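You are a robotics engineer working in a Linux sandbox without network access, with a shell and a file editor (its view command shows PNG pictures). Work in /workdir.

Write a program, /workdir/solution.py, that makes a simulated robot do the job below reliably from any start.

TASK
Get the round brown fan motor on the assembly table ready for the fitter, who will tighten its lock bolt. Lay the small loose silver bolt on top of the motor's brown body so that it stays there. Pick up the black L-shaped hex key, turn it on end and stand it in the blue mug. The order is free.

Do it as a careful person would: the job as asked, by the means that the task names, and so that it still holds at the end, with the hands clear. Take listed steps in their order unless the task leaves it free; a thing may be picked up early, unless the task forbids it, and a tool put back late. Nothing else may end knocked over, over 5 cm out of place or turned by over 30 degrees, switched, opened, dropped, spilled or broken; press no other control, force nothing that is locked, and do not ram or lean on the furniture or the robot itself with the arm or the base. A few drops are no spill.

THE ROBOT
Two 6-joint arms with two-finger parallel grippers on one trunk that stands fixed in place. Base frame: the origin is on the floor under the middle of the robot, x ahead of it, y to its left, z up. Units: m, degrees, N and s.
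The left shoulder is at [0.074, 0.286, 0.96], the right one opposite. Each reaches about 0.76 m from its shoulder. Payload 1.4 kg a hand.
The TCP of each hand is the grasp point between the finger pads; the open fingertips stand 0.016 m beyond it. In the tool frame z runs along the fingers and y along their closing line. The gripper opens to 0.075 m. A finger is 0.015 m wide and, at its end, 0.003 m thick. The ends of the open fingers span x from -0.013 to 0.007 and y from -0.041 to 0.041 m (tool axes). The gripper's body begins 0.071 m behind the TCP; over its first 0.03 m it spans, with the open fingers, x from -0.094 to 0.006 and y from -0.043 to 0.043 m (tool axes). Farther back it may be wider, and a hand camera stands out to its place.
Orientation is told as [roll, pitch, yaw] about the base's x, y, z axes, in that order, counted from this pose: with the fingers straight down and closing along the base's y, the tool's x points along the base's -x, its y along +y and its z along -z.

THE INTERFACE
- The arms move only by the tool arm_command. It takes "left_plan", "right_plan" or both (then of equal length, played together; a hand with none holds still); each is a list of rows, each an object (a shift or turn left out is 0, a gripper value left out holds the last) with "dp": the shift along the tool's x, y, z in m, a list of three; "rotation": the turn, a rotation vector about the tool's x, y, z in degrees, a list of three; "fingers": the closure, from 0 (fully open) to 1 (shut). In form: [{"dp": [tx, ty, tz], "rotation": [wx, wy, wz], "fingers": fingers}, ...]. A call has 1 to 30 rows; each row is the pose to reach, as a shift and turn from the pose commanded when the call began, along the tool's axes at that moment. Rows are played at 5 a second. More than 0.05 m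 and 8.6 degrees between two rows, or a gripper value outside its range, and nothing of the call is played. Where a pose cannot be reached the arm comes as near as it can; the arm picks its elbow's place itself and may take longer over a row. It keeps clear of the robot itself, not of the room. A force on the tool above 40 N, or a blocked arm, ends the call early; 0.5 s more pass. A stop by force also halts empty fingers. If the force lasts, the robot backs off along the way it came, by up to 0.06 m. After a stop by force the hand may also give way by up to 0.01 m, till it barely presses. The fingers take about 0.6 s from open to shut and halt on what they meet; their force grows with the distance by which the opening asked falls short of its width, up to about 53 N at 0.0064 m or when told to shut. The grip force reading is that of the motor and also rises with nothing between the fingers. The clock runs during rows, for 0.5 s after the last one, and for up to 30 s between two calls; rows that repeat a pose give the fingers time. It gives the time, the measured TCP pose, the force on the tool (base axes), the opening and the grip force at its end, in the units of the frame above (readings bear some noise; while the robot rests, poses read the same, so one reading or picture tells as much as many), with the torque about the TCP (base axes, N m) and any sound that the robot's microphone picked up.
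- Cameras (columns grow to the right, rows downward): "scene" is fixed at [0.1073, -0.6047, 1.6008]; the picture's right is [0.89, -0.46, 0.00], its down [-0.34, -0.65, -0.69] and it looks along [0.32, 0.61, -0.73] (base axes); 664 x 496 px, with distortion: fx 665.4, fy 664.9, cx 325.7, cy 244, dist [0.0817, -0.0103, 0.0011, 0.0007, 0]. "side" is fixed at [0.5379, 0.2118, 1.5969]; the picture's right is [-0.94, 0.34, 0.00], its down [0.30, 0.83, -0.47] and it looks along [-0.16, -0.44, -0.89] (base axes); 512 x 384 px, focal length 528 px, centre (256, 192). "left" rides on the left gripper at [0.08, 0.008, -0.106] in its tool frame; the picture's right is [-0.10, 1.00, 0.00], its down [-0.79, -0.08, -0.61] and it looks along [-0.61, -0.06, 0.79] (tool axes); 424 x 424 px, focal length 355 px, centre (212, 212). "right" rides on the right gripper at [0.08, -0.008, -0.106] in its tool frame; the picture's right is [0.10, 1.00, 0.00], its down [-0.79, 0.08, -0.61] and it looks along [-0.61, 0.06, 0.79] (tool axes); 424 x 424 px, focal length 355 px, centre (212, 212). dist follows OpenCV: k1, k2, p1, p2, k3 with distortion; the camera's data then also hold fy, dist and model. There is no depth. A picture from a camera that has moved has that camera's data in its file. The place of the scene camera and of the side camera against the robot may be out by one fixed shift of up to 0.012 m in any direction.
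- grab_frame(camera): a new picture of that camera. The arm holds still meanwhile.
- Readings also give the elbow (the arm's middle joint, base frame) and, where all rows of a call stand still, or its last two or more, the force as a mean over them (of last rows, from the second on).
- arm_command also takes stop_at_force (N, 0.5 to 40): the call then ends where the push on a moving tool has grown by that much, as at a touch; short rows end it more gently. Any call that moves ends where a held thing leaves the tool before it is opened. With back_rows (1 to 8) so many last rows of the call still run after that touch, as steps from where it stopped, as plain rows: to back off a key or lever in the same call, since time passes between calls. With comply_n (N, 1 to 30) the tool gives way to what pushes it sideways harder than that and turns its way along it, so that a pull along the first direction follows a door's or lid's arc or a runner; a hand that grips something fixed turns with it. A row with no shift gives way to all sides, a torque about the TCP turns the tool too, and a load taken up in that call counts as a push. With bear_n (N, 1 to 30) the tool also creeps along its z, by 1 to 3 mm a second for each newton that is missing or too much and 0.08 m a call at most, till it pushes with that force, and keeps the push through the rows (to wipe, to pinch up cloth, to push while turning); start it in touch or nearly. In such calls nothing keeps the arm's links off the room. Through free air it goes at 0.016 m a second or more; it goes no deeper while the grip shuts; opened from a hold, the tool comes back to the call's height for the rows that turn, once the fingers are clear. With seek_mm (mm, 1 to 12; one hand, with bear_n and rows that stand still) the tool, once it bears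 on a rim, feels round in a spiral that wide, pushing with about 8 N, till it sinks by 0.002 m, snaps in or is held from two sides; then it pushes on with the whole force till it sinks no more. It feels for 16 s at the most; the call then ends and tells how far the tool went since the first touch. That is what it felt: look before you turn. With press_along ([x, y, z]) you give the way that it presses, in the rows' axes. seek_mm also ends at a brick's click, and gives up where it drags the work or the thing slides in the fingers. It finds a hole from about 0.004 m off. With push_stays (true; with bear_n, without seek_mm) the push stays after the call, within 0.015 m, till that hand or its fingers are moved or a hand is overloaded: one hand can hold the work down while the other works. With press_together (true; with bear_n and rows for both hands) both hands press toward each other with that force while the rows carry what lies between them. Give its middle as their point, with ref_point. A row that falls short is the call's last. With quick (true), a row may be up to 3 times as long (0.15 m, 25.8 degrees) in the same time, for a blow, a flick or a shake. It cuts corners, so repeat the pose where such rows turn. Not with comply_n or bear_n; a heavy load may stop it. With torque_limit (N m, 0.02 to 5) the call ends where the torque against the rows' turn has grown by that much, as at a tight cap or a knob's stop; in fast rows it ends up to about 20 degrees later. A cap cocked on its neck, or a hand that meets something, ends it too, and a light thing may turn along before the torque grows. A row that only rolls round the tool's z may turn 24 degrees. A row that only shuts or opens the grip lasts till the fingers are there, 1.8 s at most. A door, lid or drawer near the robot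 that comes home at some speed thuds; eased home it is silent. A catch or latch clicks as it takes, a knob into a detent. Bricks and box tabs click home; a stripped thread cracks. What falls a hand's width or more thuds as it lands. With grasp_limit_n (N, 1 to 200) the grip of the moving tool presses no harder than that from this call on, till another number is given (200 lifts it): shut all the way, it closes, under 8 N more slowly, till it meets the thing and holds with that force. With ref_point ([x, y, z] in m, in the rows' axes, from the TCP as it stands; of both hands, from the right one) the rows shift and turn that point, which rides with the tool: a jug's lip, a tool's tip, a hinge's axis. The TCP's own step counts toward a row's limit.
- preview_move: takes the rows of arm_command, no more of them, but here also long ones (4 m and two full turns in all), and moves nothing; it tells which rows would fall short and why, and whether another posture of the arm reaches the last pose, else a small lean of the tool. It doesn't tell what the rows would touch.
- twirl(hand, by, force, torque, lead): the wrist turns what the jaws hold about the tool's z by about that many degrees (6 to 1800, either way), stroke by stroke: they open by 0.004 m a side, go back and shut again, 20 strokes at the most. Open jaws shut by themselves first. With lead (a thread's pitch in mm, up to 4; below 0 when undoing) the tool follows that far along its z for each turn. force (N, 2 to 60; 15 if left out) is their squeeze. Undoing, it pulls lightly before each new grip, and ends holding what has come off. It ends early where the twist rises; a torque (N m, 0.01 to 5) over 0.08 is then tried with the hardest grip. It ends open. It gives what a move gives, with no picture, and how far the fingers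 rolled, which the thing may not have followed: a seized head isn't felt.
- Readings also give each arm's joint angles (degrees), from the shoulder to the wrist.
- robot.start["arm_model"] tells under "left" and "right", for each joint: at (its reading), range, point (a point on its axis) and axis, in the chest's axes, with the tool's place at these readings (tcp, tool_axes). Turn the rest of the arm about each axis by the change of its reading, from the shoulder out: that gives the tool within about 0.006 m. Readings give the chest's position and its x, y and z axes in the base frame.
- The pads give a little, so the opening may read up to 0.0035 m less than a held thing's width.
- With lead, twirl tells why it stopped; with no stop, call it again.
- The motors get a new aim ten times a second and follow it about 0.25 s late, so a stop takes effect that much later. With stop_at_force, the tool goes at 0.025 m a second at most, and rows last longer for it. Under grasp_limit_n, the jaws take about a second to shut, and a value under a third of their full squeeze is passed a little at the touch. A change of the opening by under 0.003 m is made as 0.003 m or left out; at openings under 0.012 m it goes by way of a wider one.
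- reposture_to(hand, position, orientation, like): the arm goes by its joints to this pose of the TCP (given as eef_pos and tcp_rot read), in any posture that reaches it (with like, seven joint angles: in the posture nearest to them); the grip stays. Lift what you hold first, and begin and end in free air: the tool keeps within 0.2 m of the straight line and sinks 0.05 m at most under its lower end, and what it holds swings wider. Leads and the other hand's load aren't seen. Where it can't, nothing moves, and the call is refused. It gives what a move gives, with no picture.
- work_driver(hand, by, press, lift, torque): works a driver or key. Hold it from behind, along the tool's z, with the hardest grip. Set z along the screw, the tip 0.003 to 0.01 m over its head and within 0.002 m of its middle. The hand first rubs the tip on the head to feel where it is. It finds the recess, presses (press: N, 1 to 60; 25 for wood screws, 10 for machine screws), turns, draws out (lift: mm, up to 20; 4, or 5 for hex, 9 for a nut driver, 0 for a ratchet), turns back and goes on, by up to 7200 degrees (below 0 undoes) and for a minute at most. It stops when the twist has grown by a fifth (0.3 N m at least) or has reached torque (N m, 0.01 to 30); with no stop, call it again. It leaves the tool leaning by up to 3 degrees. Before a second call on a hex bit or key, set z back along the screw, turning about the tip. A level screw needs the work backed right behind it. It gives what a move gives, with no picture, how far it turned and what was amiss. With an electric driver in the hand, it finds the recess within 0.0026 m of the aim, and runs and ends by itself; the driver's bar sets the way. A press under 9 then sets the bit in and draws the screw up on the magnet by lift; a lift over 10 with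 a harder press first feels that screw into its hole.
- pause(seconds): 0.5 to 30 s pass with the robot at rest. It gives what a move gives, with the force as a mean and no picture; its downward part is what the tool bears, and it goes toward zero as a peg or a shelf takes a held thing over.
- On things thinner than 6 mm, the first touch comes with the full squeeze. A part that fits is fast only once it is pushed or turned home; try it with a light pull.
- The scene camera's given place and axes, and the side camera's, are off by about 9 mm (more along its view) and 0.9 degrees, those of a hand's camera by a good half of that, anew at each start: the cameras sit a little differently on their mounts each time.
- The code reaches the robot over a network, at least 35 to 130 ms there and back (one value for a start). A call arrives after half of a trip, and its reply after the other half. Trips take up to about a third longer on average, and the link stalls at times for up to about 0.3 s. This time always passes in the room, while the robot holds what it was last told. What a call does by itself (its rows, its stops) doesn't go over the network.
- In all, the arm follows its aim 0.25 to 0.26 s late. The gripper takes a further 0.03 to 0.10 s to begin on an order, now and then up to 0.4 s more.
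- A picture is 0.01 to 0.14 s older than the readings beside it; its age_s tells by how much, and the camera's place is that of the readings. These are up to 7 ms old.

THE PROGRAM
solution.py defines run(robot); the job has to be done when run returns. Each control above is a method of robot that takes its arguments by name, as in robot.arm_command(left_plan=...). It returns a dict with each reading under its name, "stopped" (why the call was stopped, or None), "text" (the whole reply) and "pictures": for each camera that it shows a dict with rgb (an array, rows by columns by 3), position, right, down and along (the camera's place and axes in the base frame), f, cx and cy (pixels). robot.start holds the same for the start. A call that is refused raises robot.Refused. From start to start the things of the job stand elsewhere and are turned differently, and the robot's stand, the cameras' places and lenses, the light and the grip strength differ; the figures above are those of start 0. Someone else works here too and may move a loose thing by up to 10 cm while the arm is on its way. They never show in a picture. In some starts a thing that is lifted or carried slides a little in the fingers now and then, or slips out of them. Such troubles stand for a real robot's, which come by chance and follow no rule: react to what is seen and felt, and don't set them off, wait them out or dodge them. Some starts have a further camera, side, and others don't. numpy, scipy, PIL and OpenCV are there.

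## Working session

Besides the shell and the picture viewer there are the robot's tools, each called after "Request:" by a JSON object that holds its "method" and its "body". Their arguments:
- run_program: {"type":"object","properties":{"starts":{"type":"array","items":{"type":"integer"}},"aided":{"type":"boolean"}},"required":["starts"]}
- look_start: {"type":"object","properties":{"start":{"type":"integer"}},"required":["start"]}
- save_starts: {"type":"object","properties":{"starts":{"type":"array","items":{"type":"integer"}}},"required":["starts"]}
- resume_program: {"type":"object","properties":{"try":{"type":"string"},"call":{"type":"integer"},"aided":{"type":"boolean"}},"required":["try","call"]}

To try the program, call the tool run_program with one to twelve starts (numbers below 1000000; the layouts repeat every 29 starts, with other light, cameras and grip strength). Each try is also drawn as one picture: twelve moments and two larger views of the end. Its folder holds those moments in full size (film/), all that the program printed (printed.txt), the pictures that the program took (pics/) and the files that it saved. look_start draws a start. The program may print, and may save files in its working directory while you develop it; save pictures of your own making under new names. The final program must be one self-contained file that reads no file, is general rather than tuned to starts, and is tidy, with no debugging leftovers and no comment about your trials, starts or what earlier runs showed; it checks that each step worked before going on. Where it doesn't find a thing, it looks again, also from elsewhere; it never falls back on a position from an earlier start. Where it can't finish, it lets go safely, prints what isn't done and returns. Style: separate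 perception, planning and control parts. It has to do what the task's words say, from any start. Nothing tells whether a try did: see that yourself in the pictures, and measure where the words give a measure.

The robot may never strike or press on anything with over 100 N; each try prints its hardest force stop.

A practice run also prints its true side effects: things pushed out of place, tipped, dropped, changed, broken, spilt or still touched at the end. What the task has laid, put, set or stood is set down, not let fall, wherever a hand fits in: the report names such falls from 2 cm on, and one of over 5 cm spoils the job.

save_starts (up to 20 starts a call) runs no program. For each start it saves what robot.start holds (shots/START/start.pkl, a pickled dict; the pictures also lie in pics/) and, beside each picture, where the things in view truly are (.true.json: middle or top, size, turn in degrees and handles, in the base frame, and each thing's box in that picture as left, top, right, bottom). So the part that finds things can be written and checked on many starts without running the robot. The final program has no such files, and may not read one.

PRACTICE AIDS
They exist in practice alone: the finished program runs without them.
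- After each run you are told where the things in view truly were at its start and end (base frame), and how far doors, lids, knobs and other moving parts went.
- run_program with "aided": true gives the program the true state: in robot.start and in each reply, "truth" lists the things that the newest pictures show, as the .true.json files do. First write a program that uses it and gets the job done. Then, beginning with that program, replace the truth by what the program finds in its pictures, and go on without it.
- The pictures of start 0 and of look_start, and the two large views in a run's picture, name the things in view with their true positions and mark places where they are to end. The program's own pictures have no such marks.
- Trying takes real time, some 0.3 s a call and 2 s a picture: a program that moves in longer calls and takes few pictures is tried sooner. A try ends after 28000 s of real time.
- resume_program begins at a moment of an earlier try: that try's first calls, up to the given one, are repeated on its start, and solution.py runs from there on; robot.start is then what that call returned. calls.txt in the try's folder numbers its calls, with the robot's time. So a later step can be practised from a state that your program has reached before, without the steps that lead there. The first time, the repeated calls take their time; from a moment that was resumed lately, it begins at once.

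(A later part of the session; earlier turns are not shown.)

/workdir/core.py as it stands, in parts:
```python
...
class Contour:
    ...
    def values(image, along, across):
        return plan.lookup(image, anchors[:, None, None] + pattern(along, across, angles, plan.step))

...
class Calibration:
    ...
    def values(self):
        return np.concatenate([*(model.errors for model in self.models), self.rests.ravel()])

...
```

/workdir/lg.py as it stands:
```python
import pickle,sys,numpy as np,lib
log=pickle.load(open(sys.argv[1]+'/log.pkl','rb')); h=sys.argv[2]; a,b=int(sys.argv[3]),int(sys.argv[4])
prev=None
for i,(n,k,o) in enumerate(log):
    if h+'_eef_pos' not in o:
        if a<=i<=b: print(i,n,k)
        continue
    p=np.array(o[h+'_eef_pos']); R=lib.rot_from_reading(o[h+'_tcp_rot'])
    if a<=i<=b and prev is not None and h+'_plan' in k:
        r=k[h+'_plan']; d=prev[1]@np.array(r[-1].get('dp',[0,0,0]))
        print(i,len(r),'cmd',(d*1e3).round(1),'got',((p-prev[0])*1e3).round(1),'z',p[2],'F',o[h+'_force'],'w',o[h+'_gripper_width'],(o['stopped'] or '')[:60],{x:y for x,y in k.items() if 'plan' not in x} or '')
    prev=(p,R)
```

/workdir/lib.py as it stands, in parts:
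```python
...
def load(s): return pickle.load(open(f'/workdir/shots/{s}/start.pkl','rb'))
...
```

```bash
cd /workdir && for s in 1 2 4 5; do echo "== $s"; cat runs/009_start$s/trace.txt | cut -c1-190; done
```

```text
== 1
14 post [0.512 0.252 0.78 ] h0 s0.87
14 survey 
     motor [ 0.511 -0.197  0.779] h0 s0.96 err[-4.  3. -1.] 
     mug [ 0.522 -0.023  0.782] h0 s0.94 err[-47. -12.   2.] 
     key [ 0.337 -0.014  0.783] h94 s1.00 err[-31. -12.   1.] 
     bolt [ 0.34  -0.208  0.784] h-117 s0.97 err[-3.  2.  0.] 
     post [0.512 0.252 0.78 ] h0 s0.87 tote 27 -0.5599999999999999
16 glance right mug [ 0.545 -0.002  0.781] h0 s0.95 err[-24.   9.   1.] (0.450 -0.064 0.961 y31 l20) mis19 n3 t3
18 glance right key [ 0.349 -0.003  0.783] h96 s1.00 err[-19.  -1.   1.] (0.312 -0.010 0.922 y50 l8) mis25 n3 t4
18 post [0.524 0.268 0.78 ] h0 s0.88
20 glance right key [ 0.348 -0.001  0.783] h96 s1.00 err[-20.   1.   1.] (0.345 0.036 0.868 y95 l1) mis28 n3 t5
24 lower (0.340 0.081 0.796 y96 l0) miss [-0.  -0.   9.5]
25 feel True miss [-0.1  0.  -0.9] F [1.9 2.9 4.6] w 0.0263
27 closed 0.0042 rev False worth 1.0 miss [1.  7.2 0.3]
30 glance right mug None (0.487 -0.039 0.926 y31 l35) mis28 n3 t5
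32 glance right mug [ 0.541 -0.016  0.78 ] h0 s0.71 err[-28.  -4.  -0.] (0.472 -0.057 0.965 y30 l21) mis33 n3 t5
34 glance right mug [ 0.541 -0.015  0.779] h0 s0.68 err[-27.  -3.  -1.] (0.492 -0.044 0.912 y30 l34) mis35 n3 t5
41 lower (0.541 -0.004 0.867 y31 l69) miss [ 0.4  0.5 12.2]
42 feel True miss [ 3.3  2.8 -3.7] F [-0.6 -0.1  3.5] w 0.0042
48 glance right mug None (0.503 -0.038 0.932 y31 l26) mis35 n3 t6
50 glance right mug [ 0.541 -0.016  0.782] h0 s0.93 err[-27.  -6.   2.] (0.474 -0.058 0.947 y31 l18) mis36 n3 t7
52 glance right motor [ 0.495 -0.2    0.774] h0 s0.96 err[-20.   0.  -6.] (0.384 -0.233 0.968 y13 l20) mis41 n3 t7
54 glance right bolt [ 0.321 -0.209  0.784] h-122 s0.99 err[-22.   1.   0.] (0.304 -0.223 0.908 y19 l10) mis41 n4 t7
54 post [0.524 0.268 0.78 ] h0 s0.91
56 glance right bolt [ 0.324 -0.209  0.784] h-118 s0.98 err[-19.   1.   0.] (0.324 -0.208 0.834 y-31 l15) mis42 n4 t8
60 lower (0.323 -0.208 0.797 y-28 l15) miss [ 1.8  1.2 12.3]
61 feel True miss [ 0.7  0.8 -3. ] F [-1.4  0.1  4.4] w 0.0599
63 closed 0.0347 rev False worth 1.94 miss [ 1.9 -1.5  1.8]
66 glance right motor [ 0.498 -0.2    0.775] h0 s0.71 err[-17.  -0.  -5.] (0.426 -0.217 0.911 y13 l31) mis50 n4 t8
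70 lower (0.468 -0.207 0.847 y13 l30) miss [ 0.3  0.1 10.2]
71 feel True miss [ 4.9  1.9 -0.1] F [-0.9 -0.1  3.3] w 0.0347
77 glance right motor [ 0.497 -0.199  0.775] h0 s0.74 err[-18.   1.  -5.] (0.454 -0.211 0.952 y13 l11) mis53 n4 t8
78 cpu 17
== 2
14 post [0.792 0.304 0.78 ] h0 s0.41
14 survey 
     motor [0.39  0.022 0.779] h0 s0.73 err[-0.  3. -1.] 
     mug [0.544 0.152 0.779] h0 s1.00 err[-11.   3.  -1.] 
     key [0.405 0.25  0.783] h158 s1.00 err[-8. -3.  1.] 
     bolt [ 0.382 -0.265  0.784] h6 s0.88 err[-3. -0.  0.] 
     post [0.792 0.304 0.78 ] h0 s0.41 tote 147 -0.45499999999999985
16 glance left mug [0.55  0.155 0.782] h0 s0.97 err[-4.  5.  2.] (0.474 0.177 0.942 y-17 l18) mis14 n3 t1
18 glance left key [0.414 0.255 0.783] h159 s1.00 err[1. 3. 1.] (0.322 0.276 0.904 y-6 l11) mis18 n3 t2
18 post [0.6  0.32 0.78] h0 s0.77
20 glance left key [0.42  0.252 0.783] h159 s1.00 err[-8.  6.  1.] (0.365 0.273 0.853 y-21 l1) mis19 n4 t3
24 lower (0.405 0.257 0.796 y-21 l4) miss [ 1.4 -1.  13.7]
25 feel True miss [ 1.7 -1.1 -2.5] F [ 0.  -0.3  5.2] w 0.0267
27 SETBACK the left hand closed to 0.0000 m
32 glance left mug [0.551 0.155 0.784] h0 s1.00 err[-4.  5.  4.] (0.485 0.178 0.956 y-17 l21) mis23 n4 t4
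34 glance left key [0.496 0.224 0.783] h161 s1.00 err[-0.  5.  1.] (0.328 0.274 0.906 y-6 l9) mis24 n5 t5
34 post [0.596 0.316 0.78 ] h0 s0.77
36 glance left key [0.498 0.22  0.783] h160 s1.00 err[2. 1. 1.] (0.399 0.250 0.911 y-9 l11) mis28 n5 t6
38 glance left key [0.497 0.223 0.783] h161 s1.00 err[0. 3. 1.] (0.422 0.245 0.838 y-20 l30) mis30 n5 t7
42 lower (0.459 0.236 0.797 y-19 l30) miss [ 4.9 -1.1 15.1]
43 feel True miss [ 4.3 -0.8 -1.8] F [-1.9  1.5  5.5] w 0.0267
45 closed 0.0045 rev True worth 0.36 miss [-2.6 -1.9  2.9]
49 lower (0.401 0.198 0.797 y-75 l30) miss [-0.6 -0.2 11. ]
50 feel True miss [ 0.9 -0.4 -0.6] F [-0.3  1.1  4.9] w 0.0045
54 shifted key
56 glance left key [0.414 0.16  0.783] h106 s1.00 err[6. 3. 1.] (0.404 0.245 0.914 y-10 l11) mis32 n6 t8
58 glance left mug [0.552 0.154 0.785] h0 s1.00 err[-3.  4.  5.] (0.486 0.180 0.949 y-16 l20) mis35 n6 t9
60 glance left key [0.413 0.158 0.783] h106 s1.00 err[5. 1. 1.] (0.355 0.217 0.906 y-16 l9) mis37 n6 t10
60 post [0.596 0.316 0.78 ] h0 s0.77
62 glance left key [0.415 0.156 0.783] h106 s1.00 err[ 7. -1.  1.] (0.401 0.199 0.854 y96 l0) mis40 n6 t11
66 lower (0.392 0.236 0.796 y106 l-8) miss [ 1.5 -0.1 14.5]
67 feel True miss [ 1.  -0.6  0.1] F [-0.2  0.2  5.7] w 0.0261
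69 closed 0.0042 rev False worth 1.08 miss [2.2 0.1 0.4]
72 glance left mug [0.551 0.154 0.782] h0 s0.80 err[-4.  5.  2.] (0.483 0.174 0.935 y-16 l35) mis43 n6 t11
79 lower (0.559 0.162 0.873 y-16 l67) miss [ 0.  -0.9 14.4]
80 feel True miss [ 5.3 -1.8 -4.3] F [-2.3  1.3  3.7] w 0.0042
86 glance left mug [0.554 0.152 0.784] h0 s0.97 err[-1.  1.  4.] (0.530 0.161 0.926 y-16 l15) mis47 n6 t12
90 glance right motor [0.393 0.017 0.781] h0 s0.96 err[ 3. -2.  1.] (0.325 -0.061 0.961 y42 l20) mis47 n6 t3
92 glance right bolt [ 0.385 -0.27   0.784] h3 s0.88 err[-0. -5.  0.] (0.346 -0.265 0.905 y7 l11) mis47 n7 t4
92 post [0.604 0.312 0.78 ] h0 s0.78
94 glance right bolt [ 0.388 -0.269  0.784] h5 s0.97 err[ 3. -4.  0.] (0.386 -0.274 0.824 y-86 l10) mis48 n7 t5
98 lower (0.388 -0.269 0.797 y-85 l10) miss [ 0.8  0.1 13.5]
99 feel True miss [ 0.3  0.1 -0.5] F [-1.2 -0.8  5.1] w 0.06
101 closed 0.0351 rev False worth 2.0 miss [ 0.8 -4.   0.7]
104 glance right motor [0.393 0.016 0.781] h0 s0.59 err[ 3. -3.  1.] (0.349 -0.028 0.903 y43 l30) mis49 n7 t5
108 lower (0.370 -0.005 0.854 y44 l30) miss [-1.1 -0.9 11.4]
109 feel True miss [ 1.9  2.1 -0.8] F [-1.5  0.1  5.1] w 0.0351
115 glance right motor [0.393 0.015 0.782] h0 s0.77 err[ 3. -4.  2.] (0.360 -0.016 0.945 y44 l11) mis50 n7 t6
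116 cpu 26
== 4
14 post [0.576 0.268 0.78 ] h0 s0.85
14 survey 
     motor [ 0.613 -0.245  0.782] h0 s0.87 err[-4. 12.  2.] 
     mug [0.538 0.126 0.779] h0 s0.97 err[-28.   7.  -1.] 
     key [ 0.423 -0.074  0.783] h143 s1.00 err[-10.   5.   1.] 
     bolt [ 0.427 -0.376  0.784] h119 s0.95 err[6. 1. 0.] 
     post [0.576 0.268 0.78 ] h0 s0.85 tote 14 -0.605
16 glance right mug [0.547 0.134 0.78 ] h0 s0.99 err[-19.  14.   0.] (0.461 0.068 0.939 y41 l30) mis27 n3 t2
18 glance right key [ 0.428 -0.068  0.783] h144 s1.00 err[-5. 12.  1.] (0.356 -0.078 0.919 y38 l9) mis29 n3 t3
18 post [0.584 0.276 0.78 ] h0 s0.85
20 glance right key [ 0.427 -0.069  0.783] h144 s1.00 err[-5. 11.  1.] (0.396 -0.047 0.871 y143 l1) mis31 n3 t4
24 lower (0.360 -0.020 0.796 y144 l-8) miss [ 0.4 -0.5 11. ]
25 feel True miss [ 1.1 -0.3 -1.8] F [-1.9 -1.4  4.8] w 0.0267
27 closed 0.0043 rev False worth 1.16 miss [1.8 0.4 0.8]
31 glance right mug [0.546 0.128 0.78 ] h0 s0.67 err[-20.   8.  -0.] (0.501 0.089 0.936 y42 l36) mis34 n3 t4
37 lower (0.543 0.139 0.869 y41 l67) miss [-0.9  2.1 13.2]
38 feel True miss [ 3.5  4.  -1.5] F [0.9 0.8 2.1] w 0.0043
44 glance right mug [0.545 0.126 0.779] h0 s0.70 err[-19.   6.  -1.] (0.502 0.090 0.930 y41 l36) mis36 n3 t5
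46 glance right motor [ 0.613 -0.242  0.778] h0 s0.93 err[-4. 15. -2.] (0.506 -0.265 0.962 y6 l20) mis37 n3 t5
48 glance right bolt [ 0.423 -0.368  0.784] h116 s0.98 err[2. 9. 0.] (0.387 -0.368 0.909 y-12 l10) mis37 n4 t6
48 post [0.584 0.272 0.78 ] h0 s0.84
50 glance right bolt [ 0.423 -0.367  0.784] h118 s1.00 err[ 2. 10.  0.] (0.427 -0.370 0.836 y25 l10) mis38 n4 t7
54 lower (0.422 -0.367 0.797 y28 l10) miss [-1.8  0.6 10.3]
55 feel True miss [-0.5  1.2 -1.3] F [0.4 0.2 5.1] w 0.0598
57 closed 0.035 rev False worth 2.0 miss [0.6 3.2 1.1]
60 glance right motor [ 0.614 -0.24   0.777] h0 s0.70 err[-3. 17. -3.] (0.545 -0.253 0.917 y7 l30) mis40 n4 t7
64 lower (0.584 -0.243 0.849 y6 l30) miss [-0.3 -0.1 11.3]
65 feel True miss [ 4.9  0.5 -0.7] F [-0.3 -0.6  4.2] w 0.035
71 glance right motor [ 0.613 -0.242  0.778] h0 s0.70 err[-4. 15. -2.] (0.551 -0.249 0.946 y6 l21) mis42 n4 t7
72 cpu 19
== 5
13 post [0.64  0.308 0.78 ] h0 s0.79
13 survey 
     motor [ 0.574 -0.131  0.776] h0 s0.60 err[ 3. -5. -4.] 
     mug [0.627 0.125 0.784] h0 s0.98 err[-19.  -6.   4.] 
     key [ 0.406 -0.067  0.783] h90 s1.00 err[-0. -6.  1.] 
     bolt [ 0.418 -0.32   0.784] h125 s1.00 err[-5. -3.  0.] 
     post [0.64  0.308 0.78 ] h0 s0.79 tote 97 -0.4849999999999999
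15 glance right mug [0.639 0.128 0.779] h0 s0.73 err[-7. -3. -1.] (0.535 0.060 0.924 y36 l40) mis11 n3 t0
17 glance right key [ 0.408 -0.059  0.783] h89 s1.00 err[3. 2. 1.] (0.379 -0.046 0.901 y40 l11) mis15 n3 t1
17 post [0.644 0.316 0.78 ] h0 s0.79
19 glance right key [ 0.411 -0.058  0.783] h89 s1.00 err[5. 3. 1.] (0.403 -0.010 0.862 y90 l1) mis17 n3 t2
23 lower (0.411 0.025 0.796 y89 l0) miss [-0.7 -1.3  9.8]
24 feel True miss [ 0.8 -0.2  6.1] F [1.4 0.2 3.7] w 0.0261
26 SETBACK the right hand closed to 0.0000 m
32 glance right mug [0.642 0.141 0.779] h0 s0.94 err[-3. 10. -1.] (0.545 0.061 0.919 y37 l46) mis22 n3 t2
34 glance right key [0.475 0.008 0.783] h88 s1.00 err[ 6. 10.  1.] (0.382 -0.034 0.906 y40 l9) mis22 n4 t3
34 post [0.644 0.328 0.78 ] h0 s0.78
37 glance left mug [0.645 0.139 0.781] h0 s0.98 err[-1.  8.  1.] (0.562 0.172 0.950 y-15 l25) mis24 n4 t2
39 glance left key [0.478 0.005 0.783] h88 s1.00 err[9. 6. 1.] (0.439 0.078 0.910 y-31 l10) mis27 n4 t3
39 post [0.656 0.328 0.78 ] h0 s0.77
41 glance left key [0.478 0.003 0.783] h88 s1.00 err[10.  5.  1.] (0.475 0.049 0.854 y78 l1) mis29 n4 t4
45 lower (0.481 0.088 0.796 y88 l-16) miss [ 1.2 -3.4 14.2]
46 feel True miss [ 2.7 -1.9 -2.7] F [-1.2  0.2  4.3] w 0.026
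48 closed 0.0042 rev False worth 1.04 miss [2.7 0.4 1.8]
52 glance left mug [0.645 0.139 0.783] h0 s0.82 err[-1.  9.  3.] (0.566 0.160 0.948 y-16 l36) mis34 n4 t4
58 lower (0.654 0.147 0.872 y-15 l59) miss [-0.3  1.  12.6]
59 feel True miss [ 3.2 -0.2 -4.2] F [-2.5 -0.2  3.5] w 0.0042
65 glance left mug [0.646 0.138 0.782] h0 s0.83 err[0. 7. 2.] (0.605 0.155 0.927 y-15 l31) mis36 n4 t4
69 glance right motor [ 0.582 -0.116  0.778] h0 s0.96 err[11. 10. -2.] (0.493 -0.154 0.958 y19 l20) mis36 n4 t3
71 glance right bolt [ 0.443 -0.311  0.784] h129 s0.85 err[20.  6.  0.] (0.389 -0.322 0.894 y-3 l10) mis36 n5 t4
71 post [0.66  0.328 0.78 ] h0 s0.77
73 glance right bolt [ 0.443 -0.31   0.784] h128 s1.00 err[20.  7.  0.] (0.455 -0.301 0.829 y39 l10) mis37 n5 t5
77 lower (0.443 -0.310 0.797 y38 l10) miss [ 3.2 -0.4 17.6]
78 feel True miss [ 3.4 -0.6 -0.1] F [-0.1  0.6  4.7] w 0.0595
80 closed 0.0349 rev False worth 2.0 miss [-1.6  3.9  1.1]
83 glance right motor [ 0.584 -0.116  0.779] h0 s0.72 err[13. 10. -1.] (0.528 -0.140 0.907 y20 l30) mis38 n5 t5
87 lower (0.557 -0.125 0.852 y19 l30) miss [ 2.1  1.  11.3]
88 feel True miss [ 4.4  1.6 -1.9] F [0.6 0.5 5.4] w 0.0348
94 glance right motor [ 0.58  -0.121  0.782] h0 s0.69 err[9. 5. 2.] (0.534 -0.136 0.934 y19 l21) mis43 n5 t5
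95 cpu 23
```

View /workdir/runs/009_start1/film.png

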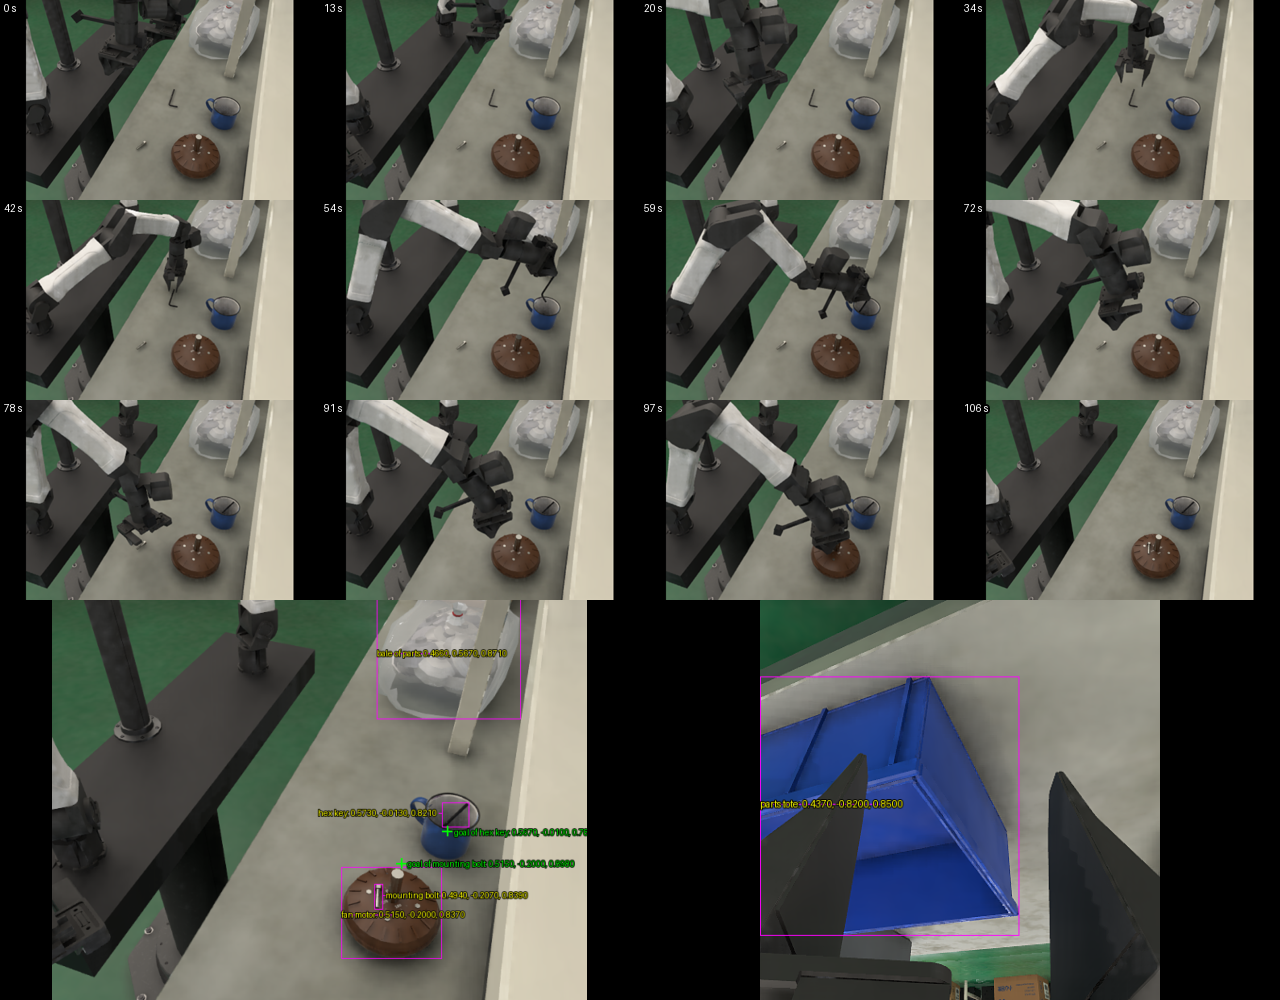

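```bash
cd /workdir && cat > kt.py <<'E'
import pickle,sys
for r in sys.argv[1:]:
    log=pickle.load(open(f'runs/{r}/log.pkl','rb')); last=None; print(r)
    for i,(n,k,o) in enumerate(log):
        if n!='grab_frame': continue
        for t in o.get('truth') or []:
            if t['name']=='hex key':
                s={a:t[a] for a in('centre','yaw','tilt','foot_top_z','handles') if a in t}
                if s!=last: print('  ',i,o['time'],list(s.values()))
                last=s
E
python3 kt.py 009_start1 009_start2 009_start4 009_start5; python3 sv.py 6 0.5 'feel|mug' 009_start1 009_start4 009_start5
```

```text
009_start1Traceback (most recent call last):
  File "/workdir/kt.py", line 9, in <module>
    if s!=last: print('  ',i,o['time'],list(s.values()))
                             ~^^^^^^^^
KeyError: 'time'
```

View /workdir/view/a.png

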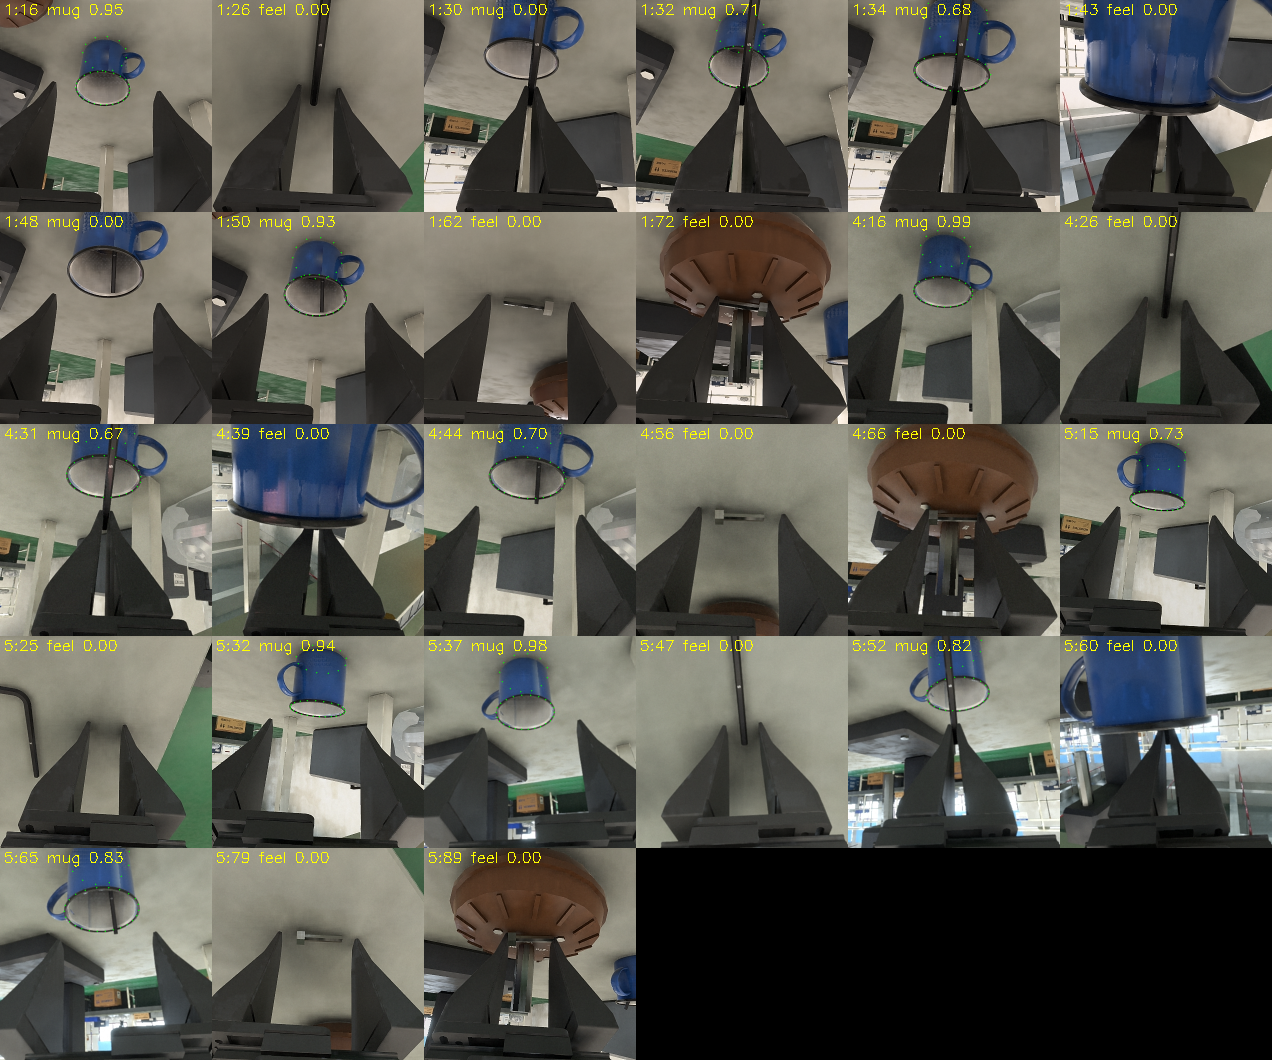

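```bash
cd /workdir && sed -i "s/i,o\['time'\],/i,/" kt.py && python3 kt.py 009_start1 009_start2 009_start4 009_start5; python3 lg.py runs/009_start1 right 33 47; python3 lg.py runs/009_start4 right 30 43
```

```text
009_start1
   3 [[0.379, 0.044, 0.782], -85.0, 0, [0.78, 0.785], [[0.363, 0.052, 0.782]]]
   30 [[0.489, -0.064, 0.898], -148.0, 35, [0.869, 0.927], [[0.488, -0.047, 0.903]]]
   32 [[0.467, -0.085, 0.944], -149.0, 22, [0.924, 0.965], [[0.467, -0.067, 0.948]]]
   34 [[0.494, -0.071, 0.884], -149.0, 34, [0.855, 0.913], [[0.493, -0.054, 0.89]]]
   43 [[0.57, -0.016, 0.829], -144.0, 71, [0.783, 0.875], [[0.565, -0.001, 0.838]]]
   48 [[0.573, -0.013, 0.821], -141.0, 50, [0.782, 0.86], [[0.569, 0.003, 0.828]]]
009_start2
   3 [[0.377, 0.283, 0.782], -22.0, 0, [0.78, 0.785], [[0.363, 0.273, 0.782]]]
   20 [[0.392, 0.277, 0.782], -22.0, 0, [0.78, 0.785], [[0.377, 0.267, 0.782]]]
   26 [[0.46, 0.249, 0.782], -20.0, 0, [0.78, 0.785], [[0.446, 0.238, 0.782]]]
   51 [[0.411, 0.204, 0.783], -75.0, 1, [0.78, 0.786], [[0.394, 0.209, 0.783]]]
   56 [[0.411, 0.204, 0.782], -75.0, 0, [0.78, 0.785], [[0.394, 0.209, 0.782]]]
   72 [[0.455, 0.165, 0.898], 161.0, 43, [0.863, 0.933], [[0.466, 0.177, 0.905]]]
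   81 [[0.558, 0.146, 0.831], 159.0, 77, [0.783, 0.878], [[0.564, 0.16, 0.84]]]
   86 [[0.568, 0.149, 0.828], 175.0, 65, [0.782, 0.873], [[0.577, 0.162, 0.835]]]
009_start4
   3 [[0.407, -0.04, 0.782], -38.0, 0, [0.78, 0.785], [[0.39, -0.046, 0.782]]]
   31 [[0.507, 0.053, 0.9], -140.0, 45, [0.865, 0.936], [[0.503, 0.069, 0.907]]]
   39 [[0.57, 0.12, 0.83], -138.0, 78, [0.783, 0.877], [[0.561, 0.133, 0.84]]]
   44 [[0.576, 0.129, 0.826], -135.0, 63, [0.783, 0.87], [[0.569, 0.144, 0.834]]]
009_start5
   2 [[0.421, -0.016, 0.782], -90.0, 0, [0.78, 0.785], [[0.406, -0.007, 0.782]]]
   25 [[0.486, 0.042, 0.782], -93.0, 0, [0.78, 0.785], [[0.471, 0.052, 0.782]]]
   52 [[0.54, 0.143, 0.91], 163.0, 53, [0.871, 0.95], [[0.549, 0.156, 0.918]]]
   60 [[0.647, 0.124, 0.83], 162.0, 77, [0.783, 0.877], [[0.653, 0.138, 0.84]]]
   65 [[0.659, 0.124, 0.827], 169.0, 63, [0.782, 0.871], [[0.668, 0.137, 0.834]]]
33 2 cmd [ 18.5  11.5 -40.4] got [ 20.2  11.7 -50. ] z 0.9284 F [6.5, 4.1, 2.2] w 0.0042  
34 grab_frame {'camera': 'right'}
35 1 cmd [ 0.1  0.2 26.5] got [-2.  -2.2 22.7] z 0.9511 F [-1.1, 0.5, -4.4] w 0.0042  
36 6 cmd [46.8 40.2 49. ] got [46.6 39.1 55.9] z 1.007 F [4.4, 1.2, 2.0] w 0.0042  
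37 2 cmd [  0.4   1.2 -17. ] got [-0.3  2.3 -4.4] z 1.0026 F [0.1, -0.9, 4.0] w 0.0042  
38 3 cmd [  1.   -0.9 -26.7] got [  1.6  -0.4 -27.2] z 0.9754 F [-0.7, 0.5, 2.3] w 0.0042  
39 3 cmd [ -0.   -0.1 -30.7] got [  0.    0.2 -31.7] z 0.9437 F [0.9, -0.3, 2.4] w 0.0042  
40 3 cmd [  0.4  -0.  -26.2] got [  0.9   1.1 -25.8] z 0.9179 F [-0.5, 0.6, 2.0] w 0.0042  
41 2 cmd [ -0.2  -1.  -14.5] got [ -1.1  -1.3 -15.5] z 0.9024 F [0.0, 0.1, 1.0] w 0.0042  
42 10 cmd [0. 0. 0.] got [  2.9   2.2 -15.8] z 0.8866 F [-0.6, -0.1, 3.5] w 0.0042  {'bear_n': 2, 'press_along': [0.9593139745400575, 0.027551698080950593, 0.2809939540008185]}
43 grab_frame {'camera': 'right'}
44 2 cmd [0. 0. 0.] got [-0.3 -0.2 -1.7] z 0.8849 F [-0.7, 0.3, 3.1] w 0.0143  
45 6 cmd [-39.3 -23.   31.6] got [-39.6 -23.2  17.6] z 0.9025 F [5.1, 2.9, -2.1] w 0.0143  
46 2 cmd [0. 0. 0.] got [-0.5  0.2 -0.4] z 0.9021 F [2.6, 1.4, -2.0] w 0.075  
47 7 cmd [  5.1 -10.3  37.2] got [  3.6 -11.8  43.8] z 0.9459 F [-10.8, -6.3, -3.3] w 0.075  
30 16 cmd [148.  108.2  46.7] got [149.8 108.2  60.4] z 0.9399 F [-9.7, -9.3, -3.7] w 0.0043  
31 grab_frame {'camera': 'right'}
32 5 cmd [42.  47.2 44.3] got [43.6 47.2 28.7] z 0.9686 F [4.5, 2.7, -1.7] w 0.0043  
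33 1 cmd [-1.6  0.   5.7] got [-1.9 -0.2  8.3] z 0.9769 F [6.1, 4.3, 1.1] w 0.0043  
34 2 cmd [  0.3   0.2 -16.6] got [ 0.4  0.8 -3.3] z 0.9736 F [3.1, 1.7, 1.7] w 0.0043  
35 4 cmd [ -0.1  -0.6 -44.1] got [ -1.    1.  -39.2] z 0.9344 F [1.4, -0.1, 0.6] w 0.0043  
36 3 cmd [  0.9  -1.5 -31.7] got [  1.3  -1.1 -32.1] z 0.9023 F [0.3, 0.5, 2.7] w 0.0043  
37 2 cmd [ -0.4  -0.4 -13.5] got [ -1.7   1.3 -14.1] z 0.8882 F [3.3, 2.1, 0.6] w 0.0043  
38 10 cmd [0. 0. 0.] got [  4.4   1.8 -14.5] z 0.8737 F [0.9, 0.8, 2.1] w 0.0043  {'bear_n': 2, 'press_along': [0.9252097183857823, 0.04624407301283878, 0.3766277508571097]}
39 grab_frame {'camera': 'right'}
40 2 cmd [0. 0. 0.] got [-0.4 -0.3 -2.6] z 0.8711 F [0.4, 0.0, 2.1] w 0.0143  
41 6 cmd [-35.6 -29.5  33.6] got [-38.8 -31.2  11. ] z 0.8821 F [5.7, 5.4, -1.7] w 0.0143  
42 2 cmd [0. 0. 0.] got [ 0.1 -1.  -0.4] z 0.8817 F [2.9, 2.2, -1.7] w 0.0747  
43 5 cmd [ -3.4 -18.4  40.2] got [ -4.4 -17.1  52. ] z 0.9337 F [-7.4, -6.3, -1.9] w 0.0747  
```

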